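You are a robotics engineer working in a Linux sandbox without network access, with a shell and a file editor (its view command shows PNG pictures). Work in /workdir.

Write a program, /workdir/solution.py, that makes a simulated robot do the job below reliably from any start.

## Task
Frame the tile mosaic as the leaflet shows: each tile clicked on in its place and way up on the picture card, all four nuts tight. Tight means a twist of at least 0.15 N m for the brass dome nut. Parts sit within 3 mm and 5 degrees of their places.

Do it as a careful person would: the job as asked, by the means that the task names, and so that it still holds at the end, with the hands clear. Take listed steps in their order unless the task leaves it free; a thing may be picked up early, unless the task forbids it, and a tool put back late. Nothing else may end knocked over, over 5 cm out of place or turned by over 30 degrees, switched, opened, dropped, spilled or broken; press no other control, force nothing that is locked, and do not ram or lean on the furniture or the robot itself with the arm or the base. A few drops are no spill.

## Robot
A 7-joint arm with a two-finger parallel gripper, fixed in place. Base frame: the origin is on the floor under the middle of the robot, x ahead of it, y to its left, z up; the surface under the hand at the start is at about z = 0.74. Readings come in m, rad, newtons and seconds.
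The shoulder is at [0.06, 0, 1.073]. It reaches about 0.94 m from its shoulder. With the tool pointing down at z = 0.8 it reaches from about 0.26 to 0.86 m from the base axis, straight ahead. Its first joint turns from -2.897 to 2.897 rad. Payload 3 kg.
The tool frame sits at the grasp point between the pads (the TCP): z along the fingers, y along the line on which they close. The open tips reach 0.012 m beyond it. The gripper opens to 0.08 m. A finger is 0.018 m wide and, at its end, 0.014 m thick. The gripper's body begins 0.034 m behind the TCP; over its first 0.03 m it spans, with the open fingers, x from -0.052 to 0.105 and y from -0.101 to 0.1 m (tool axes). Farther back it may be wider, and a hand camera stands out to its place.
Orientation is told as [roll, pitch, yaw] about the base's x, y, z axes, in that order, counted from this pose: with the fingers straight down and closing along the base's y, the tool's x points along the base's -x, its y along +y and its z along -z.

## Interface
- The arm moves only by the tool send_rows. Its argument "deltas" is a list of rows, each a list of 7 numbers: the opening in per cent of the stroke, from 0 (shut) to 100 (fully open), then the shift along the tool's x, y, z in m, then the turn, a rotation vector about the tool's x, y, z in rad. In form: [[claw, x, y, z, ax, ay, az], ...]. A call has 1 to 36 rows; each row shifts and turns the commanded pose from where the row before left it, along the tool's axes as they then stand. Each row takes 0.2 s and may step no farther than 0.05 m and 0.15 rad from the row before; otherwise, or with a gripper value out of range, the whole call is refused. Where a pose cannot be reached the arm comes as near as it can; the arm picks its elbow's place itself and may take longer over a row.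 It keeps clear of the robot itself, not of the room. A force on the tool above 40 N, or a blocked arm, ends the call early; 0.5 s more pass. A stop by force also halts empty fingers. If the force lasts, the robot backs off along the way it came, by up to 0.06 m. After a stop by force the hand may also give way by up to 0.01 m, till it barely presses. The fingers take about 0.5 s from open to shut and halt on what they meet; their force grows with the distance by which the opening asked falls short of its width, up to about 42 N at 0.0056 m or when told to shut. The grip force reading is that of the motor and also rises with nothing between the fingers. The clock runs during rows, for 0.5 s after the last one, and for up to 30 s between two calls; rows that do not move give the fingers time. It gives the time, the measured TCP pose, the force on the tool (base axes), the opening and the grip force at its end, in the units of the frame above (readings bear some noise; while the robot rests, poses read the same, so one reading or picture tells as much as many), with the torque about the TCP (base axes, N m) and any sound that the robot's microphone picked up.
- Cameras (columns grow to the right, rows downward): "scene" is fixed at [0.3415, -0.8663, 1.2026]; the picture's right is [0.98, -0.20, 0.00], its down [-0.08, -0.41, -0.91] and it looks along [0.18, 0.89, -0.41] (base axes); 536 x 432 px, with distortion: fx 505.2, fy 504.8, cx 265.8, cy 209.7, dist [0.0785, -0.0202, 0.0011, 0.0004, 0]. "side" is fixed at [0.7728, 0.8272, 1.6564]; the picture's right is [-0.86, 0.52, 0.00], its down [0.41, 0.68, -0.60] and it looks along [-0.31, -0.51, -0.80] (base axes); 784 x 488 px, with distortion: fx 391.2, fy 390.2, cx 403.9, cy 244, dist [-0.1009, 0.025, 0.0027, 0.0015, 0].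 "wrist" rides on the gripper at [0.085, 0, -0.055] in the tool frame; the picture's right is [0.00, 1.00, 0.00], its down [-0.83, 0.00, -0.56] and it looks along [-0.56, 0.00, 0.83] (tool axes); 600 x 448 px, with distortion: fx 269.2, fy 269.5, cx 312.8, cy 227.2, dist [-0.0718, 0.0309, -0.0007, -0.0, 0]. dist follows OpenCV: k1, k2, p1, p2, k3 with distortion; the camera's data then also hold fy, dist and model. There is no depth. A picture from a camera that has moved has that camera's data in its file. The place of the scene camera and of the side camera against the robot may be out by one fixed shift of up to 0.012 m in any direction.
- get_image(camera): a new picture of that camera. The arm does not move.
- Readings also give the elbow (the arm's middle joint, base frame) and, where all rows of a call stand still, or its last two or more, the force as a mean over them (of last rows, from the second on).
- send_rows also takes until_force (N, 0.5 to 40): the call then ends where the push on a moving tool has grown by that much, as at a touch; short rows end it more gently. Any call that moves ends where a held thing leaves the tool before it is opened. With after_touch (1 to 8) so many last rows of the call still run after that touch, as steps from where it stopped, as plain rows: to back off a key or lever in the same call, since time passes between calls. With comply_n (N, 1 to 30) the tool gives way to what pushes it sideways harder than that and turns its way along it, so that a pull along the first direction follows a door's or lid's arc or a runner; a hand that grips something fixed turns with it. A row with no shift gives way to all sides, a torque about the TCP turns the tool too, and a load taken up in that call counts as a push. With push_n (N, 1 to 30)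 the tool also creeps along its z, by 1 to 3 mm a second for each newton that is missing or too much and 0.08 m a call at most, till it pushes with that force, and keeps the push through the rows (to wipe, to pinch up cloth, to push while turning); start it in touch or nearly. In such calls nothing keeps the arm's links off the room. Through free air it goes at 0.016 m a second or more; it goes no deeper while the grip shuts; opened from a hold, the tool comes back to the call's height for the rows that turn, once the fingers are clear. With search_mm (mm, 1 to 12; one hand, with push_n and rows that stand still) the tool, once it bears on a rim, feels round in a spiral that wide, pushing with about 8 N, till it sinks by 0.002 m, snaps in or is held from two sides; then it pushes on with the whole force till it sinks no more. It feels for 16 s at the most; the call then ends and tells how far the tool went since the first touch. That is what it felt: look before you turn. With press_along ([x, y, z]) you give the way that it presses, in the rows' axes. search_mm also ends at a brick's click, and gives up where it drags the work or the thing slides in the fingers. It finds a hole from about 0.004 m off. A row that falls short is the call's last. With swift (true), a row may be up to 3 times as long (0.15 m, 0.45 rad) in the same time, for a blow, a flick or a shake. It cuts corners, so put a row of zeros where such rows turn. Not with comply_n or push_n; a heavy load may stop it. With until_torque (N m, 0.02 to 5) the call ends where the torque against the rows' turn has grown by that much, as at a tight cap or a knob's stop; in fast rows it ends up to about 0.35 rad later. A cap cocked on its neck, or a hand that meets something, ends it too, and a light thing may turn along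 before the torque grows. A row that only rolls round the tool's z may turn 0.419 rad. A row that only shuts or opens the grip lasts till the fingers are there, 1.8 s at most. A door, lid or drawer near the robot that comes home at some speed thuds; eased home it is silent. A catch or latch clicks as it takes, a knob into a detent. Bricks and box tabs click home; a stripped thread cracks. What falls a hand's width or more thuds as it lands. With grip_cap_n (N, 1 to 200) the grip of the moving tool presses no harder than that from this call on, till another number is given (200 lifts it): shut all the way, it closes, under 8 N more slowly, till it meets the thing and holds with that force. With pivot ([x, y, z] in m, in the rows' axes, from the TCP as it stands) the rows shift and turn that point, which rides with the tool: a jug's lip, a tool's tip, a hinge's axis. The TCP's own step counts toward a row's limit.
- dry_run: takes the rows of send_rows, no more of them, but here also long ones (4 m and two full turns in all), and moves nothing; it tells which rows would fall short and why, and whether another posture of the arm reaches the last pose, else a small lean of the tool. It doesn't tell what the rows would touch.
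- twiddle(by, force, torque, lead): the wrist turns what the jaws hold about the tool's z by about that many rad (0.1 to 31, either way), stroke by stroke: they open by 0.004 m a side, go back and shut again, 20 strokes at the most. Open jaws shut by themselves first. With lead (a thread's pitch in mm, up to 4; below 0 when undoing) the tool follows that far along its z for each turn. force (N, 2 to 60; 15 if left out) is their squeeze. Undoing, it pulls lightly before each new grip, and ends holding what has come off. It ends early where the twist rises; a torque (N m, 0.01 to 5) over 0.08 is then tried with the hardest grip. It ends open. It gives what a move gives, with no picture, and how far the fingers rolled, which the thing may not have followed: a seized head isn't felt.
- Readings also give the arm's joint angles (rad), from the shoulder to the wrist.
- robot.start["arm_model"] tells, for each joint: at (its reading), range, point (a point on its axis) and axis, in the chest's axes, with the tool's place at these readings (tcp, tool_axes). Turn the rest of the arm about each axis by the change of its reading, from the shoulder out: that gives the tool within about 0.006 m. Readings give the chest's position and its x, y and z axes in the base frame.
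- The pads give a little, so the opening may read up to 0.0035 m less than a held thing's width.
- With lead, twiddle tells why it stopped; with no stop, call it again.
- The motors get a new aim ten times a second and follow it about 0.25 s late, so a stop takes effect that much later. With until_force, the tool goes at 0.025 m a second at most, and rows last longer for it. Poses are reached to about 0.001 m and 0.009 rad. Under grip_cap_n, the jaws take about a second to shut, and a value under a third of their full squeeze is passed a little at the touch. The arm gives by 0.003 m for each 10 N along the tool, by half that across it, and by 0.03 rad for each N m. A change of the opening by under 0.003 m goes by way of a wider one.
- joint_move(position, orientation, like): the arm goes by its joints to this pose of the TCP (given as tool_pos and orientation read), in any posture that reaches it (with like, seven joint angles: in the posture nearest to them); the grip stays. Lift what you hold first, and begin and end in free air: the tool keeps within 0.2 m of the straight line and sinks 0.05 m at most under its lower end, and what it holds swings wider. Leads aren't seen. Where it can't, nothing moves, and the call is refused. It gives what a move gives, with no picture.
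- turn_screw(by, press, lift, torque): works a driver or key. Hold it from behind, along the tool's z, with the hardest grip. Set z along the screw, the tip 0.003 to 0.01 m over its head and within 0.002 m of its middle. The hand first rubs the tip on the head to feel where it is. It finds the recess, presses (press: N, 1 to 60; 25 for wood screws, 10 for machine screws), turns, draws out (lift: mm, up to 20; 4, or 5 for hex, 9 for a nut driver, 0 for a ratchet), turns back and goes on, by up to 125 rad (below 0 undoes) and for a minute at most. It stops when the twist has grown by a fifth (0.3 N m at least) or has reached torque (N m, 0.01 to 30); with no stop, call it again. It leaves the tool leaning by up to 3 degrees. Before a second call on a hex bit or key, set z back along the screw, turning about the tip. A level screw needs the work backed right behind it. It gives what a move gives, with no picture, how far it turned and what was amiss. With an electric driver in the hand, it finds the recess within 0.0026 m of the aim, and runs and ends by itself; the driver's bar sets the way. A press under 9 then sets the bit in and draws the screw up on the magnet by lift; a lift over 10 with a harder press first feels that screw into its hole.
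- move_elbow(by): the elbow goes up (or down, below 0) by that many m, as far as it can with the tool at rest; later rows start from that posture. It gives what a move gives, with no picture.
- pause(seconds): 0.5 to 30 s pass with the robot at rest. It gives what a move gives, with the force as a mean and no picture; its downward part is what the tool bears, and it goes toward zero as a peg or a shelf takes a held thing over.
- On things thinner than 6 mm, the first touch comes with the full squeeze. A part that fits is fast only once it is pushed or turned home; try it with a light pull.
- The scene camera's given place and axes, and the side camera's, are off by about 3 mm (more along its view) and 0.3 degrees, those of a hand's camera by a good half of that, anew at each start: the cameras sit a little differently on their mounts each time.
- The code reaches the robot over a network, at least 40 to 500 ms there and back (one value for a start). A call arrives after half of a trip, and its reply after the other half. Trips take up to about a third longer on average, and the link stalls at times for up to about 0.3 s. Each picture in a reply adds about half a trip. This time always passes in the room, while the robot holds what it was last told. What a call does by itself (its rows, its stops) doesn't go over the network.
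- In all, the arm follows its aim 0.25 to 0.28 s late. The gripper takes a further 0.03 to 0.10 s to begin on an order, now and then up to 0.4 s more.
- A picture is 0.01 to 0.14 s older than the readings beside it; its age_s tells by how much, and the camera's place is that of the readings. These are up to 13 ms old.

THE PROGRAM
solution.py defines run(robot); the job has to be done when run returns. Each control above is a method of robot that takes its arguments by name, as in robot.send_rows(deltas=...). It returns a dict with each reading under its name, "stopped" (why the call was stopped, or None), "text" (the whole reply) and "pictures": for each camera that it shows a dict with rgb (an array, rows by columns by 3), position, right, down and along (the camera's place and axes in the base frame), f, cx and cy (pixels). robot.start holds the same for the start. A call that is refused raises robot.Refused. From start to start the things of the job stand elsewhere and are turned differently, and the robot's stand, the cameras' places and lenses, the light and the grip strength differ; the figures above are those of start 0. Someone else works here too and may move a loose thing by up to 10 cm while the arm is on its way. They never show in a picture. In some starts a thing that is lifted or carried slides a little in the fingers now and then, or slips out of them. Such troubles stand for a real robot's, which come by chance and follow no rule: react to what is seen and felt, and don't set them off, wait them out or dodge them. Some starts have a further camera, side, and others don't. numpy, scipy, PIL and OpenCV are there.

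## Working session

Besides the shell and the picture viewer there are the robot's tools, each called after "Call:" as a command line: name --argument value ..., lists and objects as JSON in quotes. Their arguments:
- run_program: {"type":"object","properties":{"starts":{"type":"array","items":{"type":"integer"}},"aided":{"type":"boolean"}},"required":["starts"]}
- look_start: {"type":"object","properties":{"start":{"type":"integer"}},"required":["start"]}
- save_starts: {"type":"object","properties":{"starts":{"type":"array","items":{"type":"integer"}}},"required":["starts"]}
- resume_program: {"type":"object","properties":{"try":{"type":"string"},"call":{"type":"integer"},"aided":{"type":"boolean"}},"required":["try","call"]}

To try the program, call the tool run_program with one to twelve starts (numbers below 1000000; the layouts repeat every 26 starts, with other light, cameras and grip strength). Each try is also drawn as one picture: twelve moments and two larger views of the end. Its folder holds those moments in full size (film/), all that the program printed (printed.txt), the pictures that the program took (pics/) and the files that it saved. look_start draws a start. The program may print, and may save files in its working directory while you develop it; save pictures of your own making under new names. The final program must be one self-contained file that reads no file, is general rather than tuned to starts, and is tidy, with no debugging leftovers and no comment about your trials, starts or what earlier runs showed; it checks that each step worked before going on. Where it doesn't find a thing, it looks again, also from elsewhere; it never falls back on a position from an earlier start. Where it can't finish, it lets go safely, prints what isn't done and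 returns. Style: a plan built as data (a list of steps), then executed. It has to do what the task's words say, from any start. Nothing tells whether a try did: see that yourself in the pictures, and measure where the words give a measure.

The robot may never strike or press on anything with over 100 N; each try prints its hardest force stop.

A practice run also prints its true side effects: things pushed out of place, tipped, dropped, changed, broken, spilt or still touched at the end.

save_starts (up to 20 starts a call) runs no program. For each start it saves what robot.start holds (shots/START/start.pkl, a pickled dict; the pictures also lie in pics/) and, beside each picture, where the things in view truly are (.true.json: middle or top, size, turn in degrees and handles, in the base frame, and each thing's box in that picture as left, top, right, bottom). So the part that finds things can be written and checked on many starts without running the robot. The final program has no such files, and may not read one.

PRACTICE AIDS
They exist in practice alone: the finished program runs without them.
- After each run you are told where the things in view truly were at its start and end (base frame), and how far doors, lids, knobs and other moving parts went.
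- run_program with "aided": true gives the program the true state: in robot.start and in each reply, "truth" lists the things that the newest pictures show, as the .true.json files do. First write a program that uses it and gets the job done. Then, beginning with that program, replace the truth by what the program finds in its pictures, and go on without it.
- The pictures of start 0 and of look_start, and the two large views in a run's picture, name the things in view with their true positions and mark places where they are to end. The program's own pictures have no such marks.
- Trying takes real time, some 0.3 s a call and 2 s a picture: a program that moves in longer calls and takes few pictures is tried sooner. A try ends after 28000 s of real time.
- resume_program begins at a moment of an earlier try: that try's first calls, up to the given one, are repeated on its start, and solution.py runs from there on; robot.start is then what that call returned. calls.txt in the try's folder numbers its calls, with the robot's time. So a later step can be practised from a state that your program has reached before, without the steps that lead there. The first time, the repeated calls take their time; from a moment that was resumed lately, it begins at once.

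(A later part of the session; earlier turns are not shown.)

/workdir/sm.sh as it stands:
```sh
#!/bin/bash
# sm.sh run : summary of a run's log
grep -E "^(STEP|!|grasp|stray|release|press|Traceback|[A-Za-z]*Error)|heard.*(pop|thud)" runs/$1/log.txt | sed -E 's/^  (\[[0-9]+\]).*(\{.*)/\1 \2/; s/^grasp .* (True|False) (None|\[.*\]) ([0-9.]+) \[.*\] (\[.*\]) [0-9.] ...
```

Call:
run_program --starts '[231,232,233,212,214,215,216,217,218,221,223,228]'

```text
start 231: the program ran to its end; ended at 1349 s after 625 calls; force stops 0; side effects: none; picture: runs/038_start231/film.png
truly, at the start (base frame, m): long frame rail middle [0.396, 0.304, 0.75], turned -88.0 degrees; short frame rail middle [0.654, 0.561, 0.75], turned 161.0 degrees; long frame rail middle [0.494, 0.099, 0.75], turned -89.0 degrees; short frame rail middle [0.677, -0.063, 0.75], turned 24.0 degrees; brass dome nut middle [0.53, 0.489, 0.747], turned 63.0 degrees; brass dome nut middle [0.473, 0.525, 0.747], turned 153.0 degrees; brass dome nut middle [0.554, -0.314, 0.747], turned 112.0 degrees; brass dome nut middle [0.444, -0.135, 0.747], turned -47.0 degrees; red poured tile middle [0.641, -0.213, 0.746], turned -121.0 degrees; orange poured tile middle [0.409, 0.553, 0.746], turned -87.0 degrees; yellow poured tile middle [0.747, -0.202, 0.746], turned -65.0 degrees; green poured tile middle [0.424, 0.664, 0.746], turned 65.0 degrees; teal poured tile middle [0.703, 0.47, 0.746], turned 8.0 degrees; purple poured tile middle [0.519, -0.162, 0.746], turned 145.0 degrees; pink poured tile middle [0.512, 0.665, 0.746], turned -21.0 degrees; white poured tile middle [0.712, -0.319, 0.746], turned 37.0 degrees
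truly, at the end (base frame, m): long frame rail middle [0.71, 0.2, 0.762], turned -90.0 degrees; short frame rail middle [0.625, 0.016, 0.762], turned 180.0 degrees; long frame rail middle [0.539, 0.2, 0.762], turned -90.0 degrees; short frame rail middle [0.626, 0.384, 0.762], turned 0.0 degrees; brass dome nut middle [0.541, 0.384, 0.779], turned 30.0 degrees; brass dome nut middle [0.711, 0.383, 0.779], turned 116.0 degrees; brass dome nut middle [0.539, 0.016, 0.779], turned 136.0 degrees; brass dome nut middle [0.709, 0.015, 0.779], turned -60.0 degrees; red poured tile middle [0.659, 0.332, 0.764], turned -90.0 degrees; orange poured tile middle [0.658, 0.266, 0.764], turned -91.0 degrees; yellow poured tile middle [0.658, 0.2, 0.764], turned -90.0 degrees; green poured tile middle [0.658, 0.134, 0.764], turned -91.0 degrees; teal poured tile middle [0.657, 0.068, 0.764], turned -90.0 degrees; purple poured tile middle [0.593, 0.332, 0.764], turned -90.0 degrees; pink poured tile middle [0.592, 0.266, 0.764], turned -91.0 degrees; white poured tile middle [0.592, 0.2, 0.764], turned -90.0 degrees
! click on tile 1 of the top row: the jaws shut to 0.000 m, not on the tile
! The mosaic is framed.

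start 232: the program ran to its end; ended at 1348 s after 696 calls; force stops 1, the hardest at 40 N; side effects: none; picture: runs/038_start232/film.png
truly, at the start (base frame, m): long frame rail middle [0.309, 0.207, 0.75], turned -89.0 degrees; short frame rail middle [0.412, 0.472, 0.75], turned -172.0 degrees; long frame rail middle [0.382, 0.232, 0.75], turned -93.0 degrees; short frame rail middle [0.625, -0.088, 0.75], turned 168.0 degrees; brass dome nut middle [0.642, 0.535, 0.747], turned 115.0 degrees; brass dome nut middle [0.285, 0.544, 0.747], turned 108.0 degrees; brass dome nut middle [0.453, -0.084, 0.747], turned -150.0 degrees; brass dome nut middle [0.329, -0.068, 0.747], turned 161.0 degrees; red poured tile middle [0.532, -0.179, 0.746], turned 101.0 degrees; orange poured tile middle [0.303, 0.657, 0.746], turned -174.0 degrees; yellow poured tile middle [0.45, -0.213, 0.746], turned -24.0 degrees; green poured tile middle [0.433, 0.731, 0.746], turned 54.0 degrees; teal poured tile middle [0.632, 0.602, 0.746], turned -26.0 degrees; purple poured tile middle [0.328, -0.166, 0.746], turned -171.0 degrees; pink poured tile middle [0.378, 0.571, 0.746], turned -3.0 degrees; white poured tile middle [0.681, -0.178, 0.746], turned 23.0 degrees
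truly, at the end (base frame, m): long frame rail middle [0.61, 0.2, 0.762], turned -90.0 degrees; short frame rail middle [0.525, 0.384, 0.762], turned -180.0 degrees; long frame rail middle [0.439, 0.199, 0.762], turned -90.0 degrees; short frame rail middle [0.524, 0.015, 0.762], turned 180.0 degrees; brass dome nut middle [0.439, 0.016, 0.779], turned 52.0 degrees; brass dome nut middle [0.439, 0.384, 0.779], turned 57.0 degrees; brass dome nut middle [0.609, 0.016, 0.779], turned -168.0 degrees; brass dome nut middle [0.609, 0.384, 0.779], turned -169.0 degrees; red poured tile middle [0.557, 0.332, 0.764], turned -90.0 degrees; orange poured tile middle [0.557, 0.266, 0.764], turned -90.0 degrees; yellow poured tile middle [0.557, 0.2, 0.764], turned -90.0 degrees; green poured tile middle [0.557, 0.134, 0.764], turned -90.0 degrees; teal poured tile middle [0.557, 0.068, 0.764], turned -90.0 degrees; purple poured tile middle [0.491, 0.332, 0.764], turned -90.0 degrees; pink poured tile middle [0.491, 0.266, 0.764], turned -90.0 degrees; white poured tile middle [0.491, 0.2, 0.764], turned -90.0 degrees
! tighten the bottom left nut: the nut does not come tight
! tighten the top left nut: the nut does not come tight
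! The mosaic is framed.

start 233: the program ran to its end; ended at 1611 s after 668 calls; force stops 0; side effects: none; picture: runs/038_start233/film.png
truly, at the start (base frame, m): long frame rail middle [0.342, 0.182, 0.75], turned 97.0 degrees; short frame rail middle [0.629, 0.431, 0.75], turned 141.0 degrees; long frame rail middle [0.441, 0.21, 0.75], turned -89.0 degrees; short frame rail middle [0.584, -0.146, 0.75], turned 0.0 degrees; brass dome nut middle [0.499, 0.387, 0.747], turned 145.0 degrees; brass dome nut middle [0.401, 0.682, 0.747], turned -137.0 degrees; brass dome nut middle [0.377, -0.073, 0.747], turned 57.0 degrees; brass dome nut middle [0.351, -0.221, 0.747], turned -141.0 degrees; red poured tile middle [0.447, -0.26, 0.746], turned 74.0 degrees; orange poured tile middle [0.616, 0.56, 0.746], turned -58.0 degrees; yellow poured tile middle [0.541, -0.261, 0.746], turned 74.0 degrees; green poured tile middle [0.487, 0.641, 0.746], turned 1.0 degrees; teal poured tile middle [0.59, 0.658, 0.746], turned 86.0 degrees; purple poured tile middle [0.485, -0.092, 0.746], turned -6.0 degrees; pink poured tile middle [0.418, 0.495, 0.746], turned -3.0 degrees; white poured tile middle [0.379, -0.366, 0.746], turned 79.0 degrees
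truly, at the end (base frame, m): long frame rail middle [0.661, 0.15, 0.762], turned 90.0 degrees; short frame rail middle [0.576, 0.335, 0.762], turned 180.0 degrees; long frame rail middle [0.49, 0.151, 0.762], turned -90.0 degrees; short frame rail middle [0.575, -0.033, 0.762], turned 0.0 degrees; brass dome nut middle [0.491, 0.334, 0.779], turned 118.0 degrees; brass dome nut middle [0.661, 0.334, 0.779], turned 175.0 degrees; brass dome nut middle [0.66, -0.034, 0.779], turned 31.0 degrees; brass dome nut middle [0.49, -0.034, 0.779], turned -121.0 degrees; red poured tile middle [0.608, 0.282, 0.764], turned -90.0 degrees; orange poured tile middle [0.608, 0.216, 0.764], turned -90.0 degrees; yellow poured tile middle [0.608, 0.15, 0.764], turned -90.0 degrees; green poured tile middle [0.608, 0.084, 0.764], turned -90.0 degrees; teal poured tile middle [0.608, 0.018, 0.764], turned -90.0 degrees; purple poured tile middle [0.542, 0.282, 0.764], turned -90.0 degrees; pink poured tile middle [0.542, 0.216, 0.764], turned -91.0 degrees; white poured tile middle [0.542, 0.15, 0.764], turned -90.0 degrees
! click on tile 1 of the top row: the part has slipped from the jaws
! click on tile 2 of the top row: the part has slipped from the jaws
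! click on tile 3 of the bottom row: the part has slipped from the jaws
! The mosaic is framed.

start 212: the program ran to its end; ended at 1281 s after 644 calls; force stops 0; side effects: none; picture: runs/038_start212/film.png
truly, at the start (base frame, m): long frame rail middle [0.369, 0.109, 0.75], turned -89.0 degrees; short frame rail middle [0.541, 0.349, 0.75], turned -171.0 degrees; long frame rail middle [0.429, 0.038, 0.75], turned -88.0 degrees; short frame rail middle [0.687, -0.268, 0.75], turned -88.0 degrees; brass dome nut middle [0.333, 0.376, 0.747], turned -21.0 degrees; brass dome nut middle [0.422, 0.269, 0.747], turned 153.0 degrees; brass dome nut middle [0.344, -0.414, 0.747], turned 120.0 degrees; brass dome nut middle [0.349, -0.212, 0.747], turned 60.0 degrees; red poured tile middle [0.404, -0.314, 0.746], turned -11.0 degrees; orange poured tile middle [0.365, 0.497, 0.746], turned -34.0 degrees; yellow poured tile middle [0.586, -0.294, 0.746], turned -27.0 degrees; green poured tile middle [0.393, 0.402, 0.746], turned -81.0 degrees; teal poured tile middle [0.647, 0.423, 0.746], turned -103.0 degrees; purple poured tile middle [0.624, -0.193, 0.746], turned -112.0 degrees; pink poured tile middle [0.53, 0.606, 0.746], turned 83.0 degrees; white poured tile middle [0.488, -0.29, 0.746], turned 23.0 degrees
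truly, at the end (base frame, m): long frame rail middle [0.66, 0.048, 0.762], turned -90.0 degrees; short frame rail middle [0.575, 0.233, 0.762], turned 179.0 degrees; long frame rail middle [0.489, 0.05, 0.762], turned -90.0 degrees; short frame rail middle [0.574, -0.135, 0.762], turned 0.0 degrees; brass dome nut middle [0.661, 0.233, 0.779], turned -64.0 degrees; brass dome nut middle [0.491, 0.234, 0.779], turned 102.0 degrees; brass dome nut middle [0.489, -0.134, 0.779], turned 139.0 degrees; brass dome nut middle [0.659, -0.135, 0.779], turned -69.0 degrees; red poured tile middle [0.608, 0.181, 0.764], turned -90.0 degrees; orange poured tile middle [0.608, 0.115, 0.764], turned -90.0 degrees; yellow poured tile middle [0.608, 0.049, 0.764], turned -90.0 degrees; green poured tile middle [0.607, -0.017, 0.764], turned -91.0 degrees; teal poured tile middle [0.607, -0.083, 0.764], turned -90.0 degrees; purple poured tile middle [0.542, 0.181, 0.764], turned -90.0 degrees; pink poured tile middle [0.542, 0.115, 0.764], turned -90.0 degrees; white poured tile middle [0.542, 0.049, 0.764], turned -90.0 degrees
! click on tile 1 of the top row: the jaws shut to 0.000 m, not on the tile
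! The mosaic is framed.

start 214: the program ran to its end; ended at 1939 s after 814 calls; force stops 0; side effects: none; picture: runs/038_start214/film.png
truly, at the start (base frame, m): long frame rail middle [0.421, 0.173, 0.75], turned -91.0 degrees; short frame rail middle [0.645, 0.372, 0.75], turned -180.0 degrees; long frame rail middle [0.484, 0.172, 0.75], turned 93.0 degrees; short frame rail middle [0.521, -0.404, 0.75], turned 15.0 degrees; brass dome nut middle [0.568, 0.433, 0.747], turned 94.0 degrees; brass dome nut middle [0.663, 0.523, 0.747], turned -14.0 degrees; brass dome nut middle [0.403, -0.174, 0.747], turned 119.0 degrees; brass dome nut middle [0.751, -0.184, 0.747], turned -131.0 degrees; red poured tile middle [0.767, -0.102, 0.746], turned -139.0 degrees; orange poured tile middle [0.73, 0.444, 0.746], turned -30.0 degrees; yellow poured tile middle [0.634, -0.126, 0.746], turned -167.0 degrees; green poured tile middle [0.437, 0.599, 0.746], turned -113.0 degrees; teal poured tile middle [0.55, 0.61, 0.746], turned 134.0 degrees; purple poured tile middle [0.714, -0.29, 0.746], turned -71.0 degrees; pink poured tile middle [0.501, 0.502, 0.746], turned -19.0 degrees; white poured tile middle [0.544, -0.28, 0.746], turned 137.0 degrees
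truly, at the end (base frame, m): long frame rail middle [0.711, 0.149, 0.762], turned -90.0 degrees; short frame rail middle [0.626, 0.333, 0.762], turned 180.0 degrees; long frame rail middle [0.541, 0.15, 0.762], turned 90.0 degrees; short frame rail middle [0.625, -0.035, 0.762], turned 0.0 degrees; brass dome nut middle [0.541, 0.334, 0.779], turned 53.0 degrees; brass dome nut middle [0.711, 0.334, 0.779], turned -52.0 degrees; brass dome nut middle [0.54, -0.034, 0.779], turned 145.0 degrees; brass dome nut middle [0.71, -0.034, 0.779], turned -144.0 degrees; red poured tile middle [0.659, 0.282, 0.764], turned -91.0 degrees; orange poured tile middle [0.658, 0.216, 0.764], turned -90.0 degrees; yellow poured tile middle [0.658, 0.15, 0.764], turned -91.0 degrees; green poured tile middle [0.658, 0.084, 0.764], turned -90.0 degrees; teal poured tile middle [0.658, 0.018, 0.764], turned -90.0 degrees; purple poured tile middle [0.593, 0.282, 0.764], turned -91.0 degrees; pink poured tile middle [0.592, 0.216, 0.764], turned -90.0 degrees; white poured tile middle [0.592, 0.15, 0.764], turned -90.0 degrees
! click on tile 4 of the top row: the part has slipped from the jaws
! click on tile 4 of the top row: a finger met something beside the tile
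! click on tile 4 of the top row: the part has slipped from the jaws
! lay the right rail: the part has slipped from the jaws
! tighten the top left nut: the nut does not come tight
! The mosaic is framed.

start 215: the program ran to its end; ended at 1304 s after 609 calls; force stops 0; side effects: none; picture: runs/038_start215/film.png
truly, at the start (base frame, m): long frame rail middle [0.311, -0.205, 0.75], turned -134.0 degrees; short frame rail middle [0.827, -0.193, 0.75], turned 37.0 degrees; long frame rail middle [0.352, -0.244, 0.75], turned -134.0 degrees; short frame rail middle [0.296, -0.571, 0.75], turned -41.0 degrees; brass dome nut middle [0.562, -0.118, 0.747], turned 98.0 degrees; brass dome nut middle [0.687, -0.104, 0.747], turned -162.0 degrees; brass dome nut middle [0.185, -0.263, 0.747], turned 5.0 degrees; brass dome nut middle [0.141, -0.458, 0.747], turned 141.0 degrees; red poured tile middle [0.13, -0.383, 0.746], turned 145.0 degrees; orange poured tile middle [0.819, -0.072, 0.746], turned 135.0 degrees; yellow poured tile middle [0.201, -0.764, 0.746], turned -15.0 degrees; green poured tile middle [0.647, -0.214, 0.746], turned -39.0 degrees; teal poured tile middle [0.69, -0.012, 0.746], turned -28.0 degrees; purple poured tile middle [0.068, -0.755, 0.746], turned -6.0 degrees; pink poured tile middle [0.535, -0.044, 0.746], turned 131.0 degrees; white poured tile middle [0.202, -0.62, 0.746], turned -50.0 degrees
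truly, at the end (base frame, m): long frame rail middle [0.381, -0.31, 0.762], turned -135.0 degrees; short frame rail middle [0.313, -0.501, 0.762], turned -45.0 degrees; long frame rail middle [0.503, -0.43, 0.762], turned -135.0 degrees; short frame rail middle [0.572, -0.239, 0.762], turned -45.0 degrees; brass dome nut middle [0.511, -0.18, 0.779], turned 71.0 degrees; brass dome nut middle [0.252, -0.441, 0.779], turned 128.0 degrees; brass dome nut middle [0.632, -0.3, 0.779], turned 21.0 degrees; brass dome nut middle [0.373, -0.561, 0.779], turned 130.0 degrees; red poured tile middle [0.558, -0.3, 0.764], turned -135.0 degrees; orange poured tile middle [0.512, -0.347, 0.764], turned -135.0 degrees; yellow poured tile middle [0.465, -0.394, 0.764], turned -135.0 degrees; green poured tile middle [0.419, -0.441, 0.764], turned -135.0 degrees; teal poured tile middle [0.372, -0.488, 0.764], turned -135.0 degrees; purple poured tile middle [0.512, -0.254, 0.764], turned -135.0 degrees; pink poured tile middle [0.465, -0.301, 0.764], turned -135.0 degrees; white poured tile middle [0.418, -0.347, 0.764], turned -135.0 degrees
! The mosaic is framed.

start 216: the program ran to its end; ended at 1175 s after 591 calls; force stops 0; side effects: none; picture: runs/038_start216/film.png
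truly, at the start (base frame, m): long frame rail middle [0.414, 0.109, 0.75], turned -90.0 degrees; short frame rail middle [0.641, 0.384, 0.75], turned -13.0 degrees; long frame rail middle [0.469, 0.108, 0.75], turned -91.0 degrees; short frame rail middle [0.702, -0.205, 0.75], turned -169.0 degrees; brass dome nut middle [0.396, 0.53, 0.747], turned -69.0 degrees; brass dome nut middle [0.504, 0.623, 0.747], turned 95.0 degrees; brass dome nut middle [0.372, 0.154, 0.747], turned 85.0 degrees; brass dome nut middle [0.541, -0.227, 0.747], turned -85.0 degrees; red poured tile middle [0.618, -0.289, 0.746], turned 85.0 degrees; orange poured tile middle [0.681, 0.507, 0.746], turned -85.0 degrees; yellow poured tile middle [0.621, -0.419, 0.746], turned -154.0 degrees; green poured tile middle [0.531, 0.46, 0.746], turned -87.0 degrees; teal poured tile middle [0.606, 0.547, 0.746], turned 0.0 degrees; purple poured tile middle [0.428, -0.258, 0.746], turned -111.0 degrees; pink poured tile middle [0.511, 0.559, 0.746], turned -115.0 degrees; white poured tile middle [0.517, -0.365, 0.746], turned -164.0 degrees
truly, at the end (base frame, m): long frame rail middle [0.539, 0.099, 0.762], turned -90.0 degrees; short frame rail middle [0.623, 0.285, 0.762], turned 0.0 degrees; long frame rail middle [0.71, 0.101, 0.762], turned -90.0 degrees; short frame rail middle [0.626, -0.083, 0.762], turned -179.0 degrees; brass dome nut middle [0.541, -0.084, 0.779], turned -148.0 degrees; brass dome nut middle [0.708, 0.285, 0.779], turned 38.0 degrees; brass dome nut middle [0.538, 0.284, 0.779], turned 52.0 degrees; brass dome nut middle [0.711, -0.083, 0.779], turned -99.0 degrees; red poured tile middle [0.657, 0.233, 0.764], turned -90.0 degrees; orange poured tile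 middle [0.657, 0.167, 0.764], turned -89.0 degrees; yellow poured tile middle [0.658, 0.101, 0.764], turned -90.0 degrees; green poured tile middle [0.658, 0.035, 0.764], turned -90.0 degrees; teal poured tile middle [0.659, -0.031, 0.764], turned -90.0 degrees; purple poured tile middle [0.591, 0.232, 0.764], turned -90.0 degrees; pink poured tile middle [0.591, 0.166, 0.764], turned -90.0 degrees; white poured tile middle [0.592, 0.1, 0.764], turned -90.0 degrees
! The mosaic is framed.

start 217: the program ran to its end; ended at 1490 s after 773 calls; force stops 0; side effects: none; picture: runs/038_start217/film.png
truly, at the start (base frame, m): long frame rail middle [0.292, -0.141, 0.75], turned 41.0 degrees; short frame rail middle [0.6, -0.029, 0.75], turned -61.0 degrees; long frame rail middle [0.351, -0.201, 0.75], turned -134.0 degrees; short frame rail middle [0.111, -0.613, 0.75], turned 42.0 degrees; brass dome nut middle [0.538, 0.093, 0.747], turned -21.0 degrees; brass dome nut middle [0.864, 0.007, 0.747], turned 105.0 degrees; brass dome nut middle [0.002, -0.494, 0.747], turned 53.0 degrees; brass dome nut middle [0.084, -0.36, 0.747], turned 134.0 degrees; red poured tile middle [0.274, -0.494, 0.746], turned 111.0 degrees; orange poured tile middle [0.647, 0.109, 0.746], turned 58.0 degrees; yellow poured tile middle [0.061, -0.519, 0.746], turned 152.0 degrees; green poured tile middle [0.591, 0.157, 0.746], turned -53.0 degrees; teal poured tile middle [0.749, -0.028, 0.746], turned -105.0 degrees; purple poured tile middle [0.124, -0.464, 0.746], turned 61.0 degrees; pink poured tile middle [0.782, 0.177, 0.746], turned 72.0 degrees; white poured tile middle [0.215, -0.703, 0.746], turned -71.0 degrees
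truly, at the end (base frame, m): long frame rail middle [0.417, -0.203, 0.762], turned 45.0 degrees; short frame rail middle [0.608, -0.134, 0.762], turned -45.0 degrees; long frame rail middle [0.538, -0.324, 0.762], turned -135.0 degrees; short frame rail middle [0.348, -0.394, 0.762], turned 135.0 degrees; brass dome nut middle [0.547, -0.074, 0.779], turned -74.0 degrees; brass dome nut middle [0.668, -0.194, 0.779], turned -106.0 degrees; brass dome nut middle [0.287, -0.334, 0.779], turned 94.0 degrees; brass dome nut middle [0.407, -0.454, 0.779], turned 141.0 degrees; red poured tile middle [0.594, -0.194, 0.764], turned -135.0 degrees; orange poured tile middle [0.547, -0.241, 0.764], turned -135.0 degrees; yellow poured tile middle [0.501, -0.287, 0.764], turned -135.0 degrees; green poured tile middle [0.454, -0.334, 0.764], turned -135.0 degrees; teal poured tile middle [0.407, -0.381, 0.764], turned -135.0 degrees; purple poured tile middle [0.547, -0.147, 0.764], turned -135.0 degrees; pink poured tile middle [0.501, -0.194, 0.764], turned -135.0 degrees; white poured tile middle [0.454, -0.241, 0.764], turned -135.0 degrees
! click on tile 1 of the bottom row: the part has slipped from the jaws
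! click on tile 1 of the bottom row: the part has slipped from the jaws
! click on tile 3 of the bottom row: the jaws shut to 0.000 m, not on the tile
! lay the top rail: the part has slipped from the jaws
! The mosaic is framed.

start 218: the program ran to its end; ended at 1265 s after 381 calls; force stops 0; side effects: none; picture: runs/038_start218/film.png
truly, at the start (base frame, m): long frame rail middle [0.365, 0.224, 0.75], turned -43.0 degrees; short frame rail middle [0.455, 0.532, 0.75], turned 44.0 degrees; long frame rail middle [0.517, 0.153, 0.75], turned -42.0 degrees; short frame rail middle [0.756, 0.113, 0.75], turned 52.0 degrees; brass dome nut middle [0.403, 0.568, 0.747], turned -54.0 degrees; brass dome nut middle [0.296, 0.388, 0.747], turned -114.0 degrees; brass dome nut middle [0.757, -0.01, 0.747], turned 64.0 degrees; brass dome nut middle [0.86, 0.124, 0.747], turned 114.0 degrees; red poured tile middle [0.812, 0.066, 0.746], turned 168.0 degrees; orange poured tile middle [0.321, 0.488, 0.746], turned 110.0 degrees; yellow poured tile middle [0.677, -0.087, 0.746], turned -49.0 degrees; green poured tile middle [0.413, 0.647, 0.746], turned 18.0 degrees; teal poured tile middle [0.311, 0.695, 0.746], turned 65.0 degrees; purple poured tile middle [0.734, -0.155, 0.746], turned -115.0 degrees; pink poured tile middle [0.182, 0.454, 0.746], turned -23.0 degrees; white poured tile middle [0.911, -0.002, 0.746], turned -139.0 degrees
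truly, at the end (base frame, m): long frame rail middle [0.365, 0.224, 0.75], turned -43.0 degrees; short frame rail middle [0.455, 0.532, 0.75], turned 44.0 degrees; long frame rail middle [0.517, 0.153, 0.75], turned -42.0 degrees; short frame rail middle [0.756, 0.113, 0.75], turned 52.0 degrees; brass dome nut middle [0.403, 0.568, 0.747], turned -54.0 degrees; brass dome nut middle [0.296, 0.388, 0.747], turned -114.0 degrees; brass dome nut middle [0.757, -0.01, 0.747], turned 64.0 degrees; brass dome nut middle [0.86, 0.124, 0.747], turned 114.0 degrees; red poured tile middle [0.513, 0.416, 0.764], turned -45.0 degrees; orange poured tile middle [0.56, 0.369, 0.764], turned -45.0 degrees; yellow poured tile middle [0.607, 0.323, 0.764], turned -44.0 degrees; green poured tile middle [0.653, 0.276, 0.764], turned -44.0 degrees; teal poured tile middle [0.7, 0.23, 0.764], turned -45.0 degrees; purple poured tile middle [0.466, 0.369, 0.764], turned -45.0 degrees; pink poured tile middle [0.182, 0.454, 0.746], turned -23.0 degrees; white poured tile middle [0.956, -0.028, 0.746], turned -143.0 degrees
! click on tile 3 of the bottom row: the jaws shut to 0.001 m, not on the tile
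! click on tile 3 of the bottom row: the tile cannot be gripped where it lies
! click on tile 3 of the bottom row: the tile cannot be gripped where it lies
! click on tile 3 of the bottom row: the tile cannot be gripped where it lies
! click on tile 3 of the bottom row: the tile is lost
! click on tile 3 of the bottom row: the tile cannot be gripped where it lies
! click on tile 3 of the bottom row: the tile cannot be gripped where it lies
! click on tile 3 of the bottom row: the tile cannot be gripped where it lies
! click on tile 3 of the bottom row: the tile is lost
! Not done: click on tile 3 of the bottom row; click on tile 5 of the bottom row; click on tile 2 of the bottom row; click on tile 4 of the bottom row; look the tiles over; lay the top rail; lay the bottom rail; lay the left rail; lay the right rail; put on th

start 221: the program ran to its end; ended at 1350 s after 680 calls; force stops 0; side effects: none; picture: runs/038_start221/film.png
truly, at the start (base frame, m): long frame rail middle [0.375, 0.219, 0.75], turned -44.0 degrees; short frame rail middle [0.321, 0.555, 0.75], turned 19.0 degrees; long frame rail middle [0.438, 0.224, 0.75], turned -45.0 degrees; short frame rail middle [0.726, 0.156, 0.75], turned 44.0 degrees; brass dome nut middle [0.187, 0.376, 0.747], turned -108.0 degrees; brass dome nut middle [0.227, 0.447, 0.747], turned 101.0 degrees; brass dome nut middle [0.542, -0.013, 0.747], turned 75.0 degrees; brass dome nut middle [0.837, 0.248, 0.747], turned 68.0 degrees; red poured tile middle [0.849, -0.078, 0.746], turned 118.0 degrees; orange poured tile middle [0.318, 0.72, 0.746], turned 90.0 degrees; yellow poured tile middle [0.672, -0.002, 0.746], turned -94.0 degrees; green poured tile middle [0.129, 0.485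, 0.746], turned -22.0 degrees; teal poured tile middle [0.2, 0.628, 0.746], turned 127.0 degrees; purple poured tile middle [0.864, 0.047, 0.746], turned -152.0 degrees; pink poured tile middle [0.05, 0.561, 0.746], turned 134.0 degrees; white poured tile middle [0.833, 0.168, 0.746], turned -123.0 degrees
truly, at the end (base frame, m): long frame rail middle [0.574, 0.431, 0.762], turned -45.0 degrees; short frame rail middle [0.384, 0.503, 0.762], turned 45.0 degrees; long frame rail middle [0.452, 0.312, 0.762], turned -45.0 degrees; short frame rail middle [0.643, 0.241, 0.762], turned 45.0 degrees; brass dome nut middle [0.581, 0.181, 0.779], turned 175.0 degrees; brass dome nut middle [0.323, 0.443, 0.779], turned 47.0 degrees; brass dome nut middle [0.702, 0.3, 0.779], turned 69.0 degrees; brass dome nut middle [0.444, 0.562, 0.779], turned 157.0 degrees; red poured tile middle [0.444, 0.489, 0.764], turned -45.0 degrees; orange poured tile middle [0.49, 0.442, 0.764], turned -45.0 degrees; yellow poured tile middle [0.536, 0.395, 0.764], turned -45.0 degrees; green poured tile middle [0.583, 0.348, 0.764], turned -46.0 degrees; teal poured tile middle [0.629, 0.301, 0.764], turned -46.0 degrees; purple poured tile middle [0.397, 0.442, 0.764], turned -46.0 degrees; pink poured tile middle [0.443, 0.395, 0.764], turned -46.0 degrees; white poured tile middle [0.489, 0.348, 0.764], turned -46.0 degrees
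! click on tile 1 of the bottom row: the part has slipped from the jaws
! The mosaic is framed.

start 223: the program ran to its end; ended at 1419 s after 736 calls; force stops 0; side effects: none; picture: runs/038_start223/film.png
truly, at the start (base frame, m): long frame rail middle [0.46, 0.116, 0.75], turned -85.0 degrees; short frame rail middle [0.682, 0.337, 0.75], turned -6.0 degrees; long frame rail middle [0.538, 0.066, 0.75], turned 92.0 degrees; short frame rail middle [0.67, -0.132, 0.75], turned 5.0 degrees; brass dome nut middle [0.671, 0.408, 0.747], turned 51.0 degrees; brass dome nut middle [0.66, 0.596, 0.747], turned -114.0 degrees; brass dome nut middle [0.63, -0.302, 0.747], turned 58.0 degrees; brass dome nut middle [0.579, -0.311, 0.747], turned 169.0 degrees; red poured tile middle [0.733, -0.22, 0.746], turned 14.0 degrees; orange poured tile middle [0.758, 0.471, 0.746], turned 161.0 degrees; yellow poured tile middle [0.795, -0.337, 0.746], turned 88.0 degrees; green poured tile middle [0.587, 0.427, 0.746], turned -26.0 degrees; teal poured tile middle [0.558, 0.636, 0.746], turned 152.0 degrees; purple poured tile middle [0.51, -0.208, 0.746], turned -142.0 degrees; pink poured tile middle [0.507, 0.512, 0.746], turned -10.0 degrees; white poured tile middle [0.561, -0.399, 0.746], turned 5.0 degrees
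truly, at the end (base frame, m): long frame rail middle [0.76, 0.1, 0.762], turned -90.0 degrees; short frame rail middle [0.675, 0.284, 0.762], turned 0.0 degrees; long frame rail middle [0.59, 0.1, 0.762], turned 90.0 degrees; short frame rail middle [0.676, -0.085, 0.762], turned 0.0 degrees; brass dome nut middle [0.59, 0.283, 0.779], turned 14.0 degrees; brass dome nut middle [0.76, 0.284, 0.779], turned 79.0 degrees; brass dome nut middle [0.761, -0.084, 0.779], turned 48.0 degrees; brass dome nut middle [0.591, -0.085, 0.779], turned -179.0 degrees; red poured tile middle [0.708, 0.232, 0.764], turned -90.0 degrees; orange poured tile middle [0.708, 0.166, 0.764], turned -90.0 degrees; yellow poured tile middle [0.708, 0.1, 0.764], turned -90.0 degrees; green poured tile middle [0.708, 0.034, 0.764], turned -90.0 degrees; teal poured tile middle [0.708, -0.032, 0.764], turned -90.0 degrees; purple poured tile middle [0.642, 0.232, 0.764], turned -90.0 degrees; pink poured tile middle [0.642, 0.166, 0.764], turned -90.0 degrees; white poured tile middle [0.642, 0.1, 0.764], turned -90.0 degrees
! The mosaic is framed.

start 228: the program ran to its end; ended at 1700 s after 880 calls; force stops 0; side effects: none; picture: runs/038_start228/film.png
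truly, at the start (base frame, m): long frame rail middle [0.429, 0.155, 0.75], turned -88.0 degrees; short frame rail middle [0.648, 0.336, 0.75], turned 4.0 degrees; long frame rail middle [0.495, 0.156, 0.75], turned 91.0 degrees; short frame rail middle [0.608, -0.183, 0.75], turned -2.0 degrees; brass dome nut middle [0.422, 0.424, 0.747], turned -86.0 degrees; brass dome nut middle [0.379, 0.401, 0.747], turned 160.0 degrees; brass dome nut middle [0.48, -0.073, 0.747], turned -9.0 degrees; brass dome nut middle [0.382, -0.233, 0.747], turned -159.0 degrees; red poured tile middle [0.666, -0.399, 0.746], turned -76.0 degrees; orange poured tile middle [0.657, 0.505, 0.746], turned -124.0 degrees; yellow poured tile middle [0.7, -0.256, 0.746], turned 2.0 degrees; green poured tile middle [0.429, 0.495, 0.746], turned 156.0 degrees; teal poured tile middle [0.619, 0.65, 0.746], turned 94.0 degrees; purple poured tile middle [0.497, -0.379, 0.746], turned -128.0 degrees; pink poured tile middle [0.57, 0.411, 0.746], turned 124.0 degrees; white poured tile middle [0.585, -0.247, 0.746], turned 83.0 degrees
truly, at the end (base frame, m): long frame rail middle [0.71, 0.099, 0.762], turned -90.0 degrees; short frame rail middle [0.624, 0.283, 0.762], turned 0.0 degrees; long frame rail middle [0.539, 0.098, 0.762], turned 90.0 degrees; short frame rail middle [0.625, -0.086, 0.762], turned 0.0 degrees; brass dome nut middle [0.539, 0.283, 0.779], turned -134.0 degrees; brass dome nut middle [0.709, 0.283, 0.779], turned 133.0 degrees; brass dome nut middle [0.71, -0.085, 0.779], turned -112.0 degrees; brass dome nut middle [0.54, -0.085, 0.779], turned -157.0 degrees; red poured tile middle [0.657, 0.231, 0.764], turned -90.0 degrees; orange poured tile middle [0.657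, 0.165, 0.764], turned -90.0 degrees; yellow poured tile middle [0.658, 0.099, 0.764], turned -90.0 degrees; green poured tile middle [0.658, 0.033, 0.764], turned -90.0 degrees; teal poured tile middle [0.658, -0.033, 0.764], turned -90.0 degrees; purple poured tile middle [0.591, 0.231, 0.764], turned -90.0 degrees; pink poured tile middle [0.591, 0.165, 0.764], turned -89.0 degrees; white poured tile middle [0.592, 0.099, 0.764], turned -90.0 degrees
! click on tile 2 of the top row: the jaws shut to 0.000 m, not on the tile
! click on tile 4 of the top row: the part has slipped from the jaws
! click on tile 3 of the bottom row: the part has slipped from the jaws
! click on tile 4 of the bottom row: the part has slipped from the jaws
! click on tile 4 of the bottom row: the part has slipped from the jaws
! The mosaic is framed.
```

```bash
cd /workdir && wc -l src/*.py && ./sm.sh 038_start218 200
```

```text
   281 src/a_base.py
   214 src/b_view.py
   238 src/c_spot.py
   166 src/d_arm.py
   166 src/e_bench.py
   119 src/e_stray.py
   286 src/f_grasp.py
   492 src/g_job.py
    65 src/h_plan.py
    62 src/z_dev.py
  2089 total
STEP click on tile 3 of the bottom row 112
 g False None 1.7 [2.2689 0.7 0. ]
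! click on tile 3 of the bottom row: the jaws shut to 0.001 m, not on the tile
STEP click on tile 3 of the bottom row 118
! click on tile 3 of the bottom row: the tile cannot be gripped where it lies
STEP click on tile 3 of the bottom row 126
! click on tile 3 of the bottom row: the tile cannot be gripped where it lies
STEP click on tile 3 of the bottom row 132
stray 0.8 [495.3995 29.6978 6.5313] 0.02 False True
! click on tile 3 of the bottom row: the tile cannot be gripped where it lies
STEP click on tile 3 of the bottom row 138
! click on tile 3 of the bottom row: the tile is lost
STEP click on tile 3 of the bottom row 250
stray 0.76 [495.4211 29.843 6.9514] 0.03 False True
! click on tile 3 of the bottom row: the tile cannot be gripped where it lies
STEP click on tile 3 of the bottom row 257
! click on tile 3 of the bottom row: the tile cannot be gripped where it lies
STEP click on tile 3 of the bottom row 263
stray 0.77 [495.2935 29.8604 6.655 ] 0.02 False True
! click on tile 3 of the bottom row: the tile cannot be gripped where it lies
STEP click on tile 3 of the bottom row 269
! click on tile 3 of the bottom row: the tile is lost
! Not done: click on tile 3 of the bottom row; click on tile 5 of the bottom row; click on tile 2 of the bottom row; click on tile 4 of the bottom row; look the tiles over; lay the top rail; lay the b
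```

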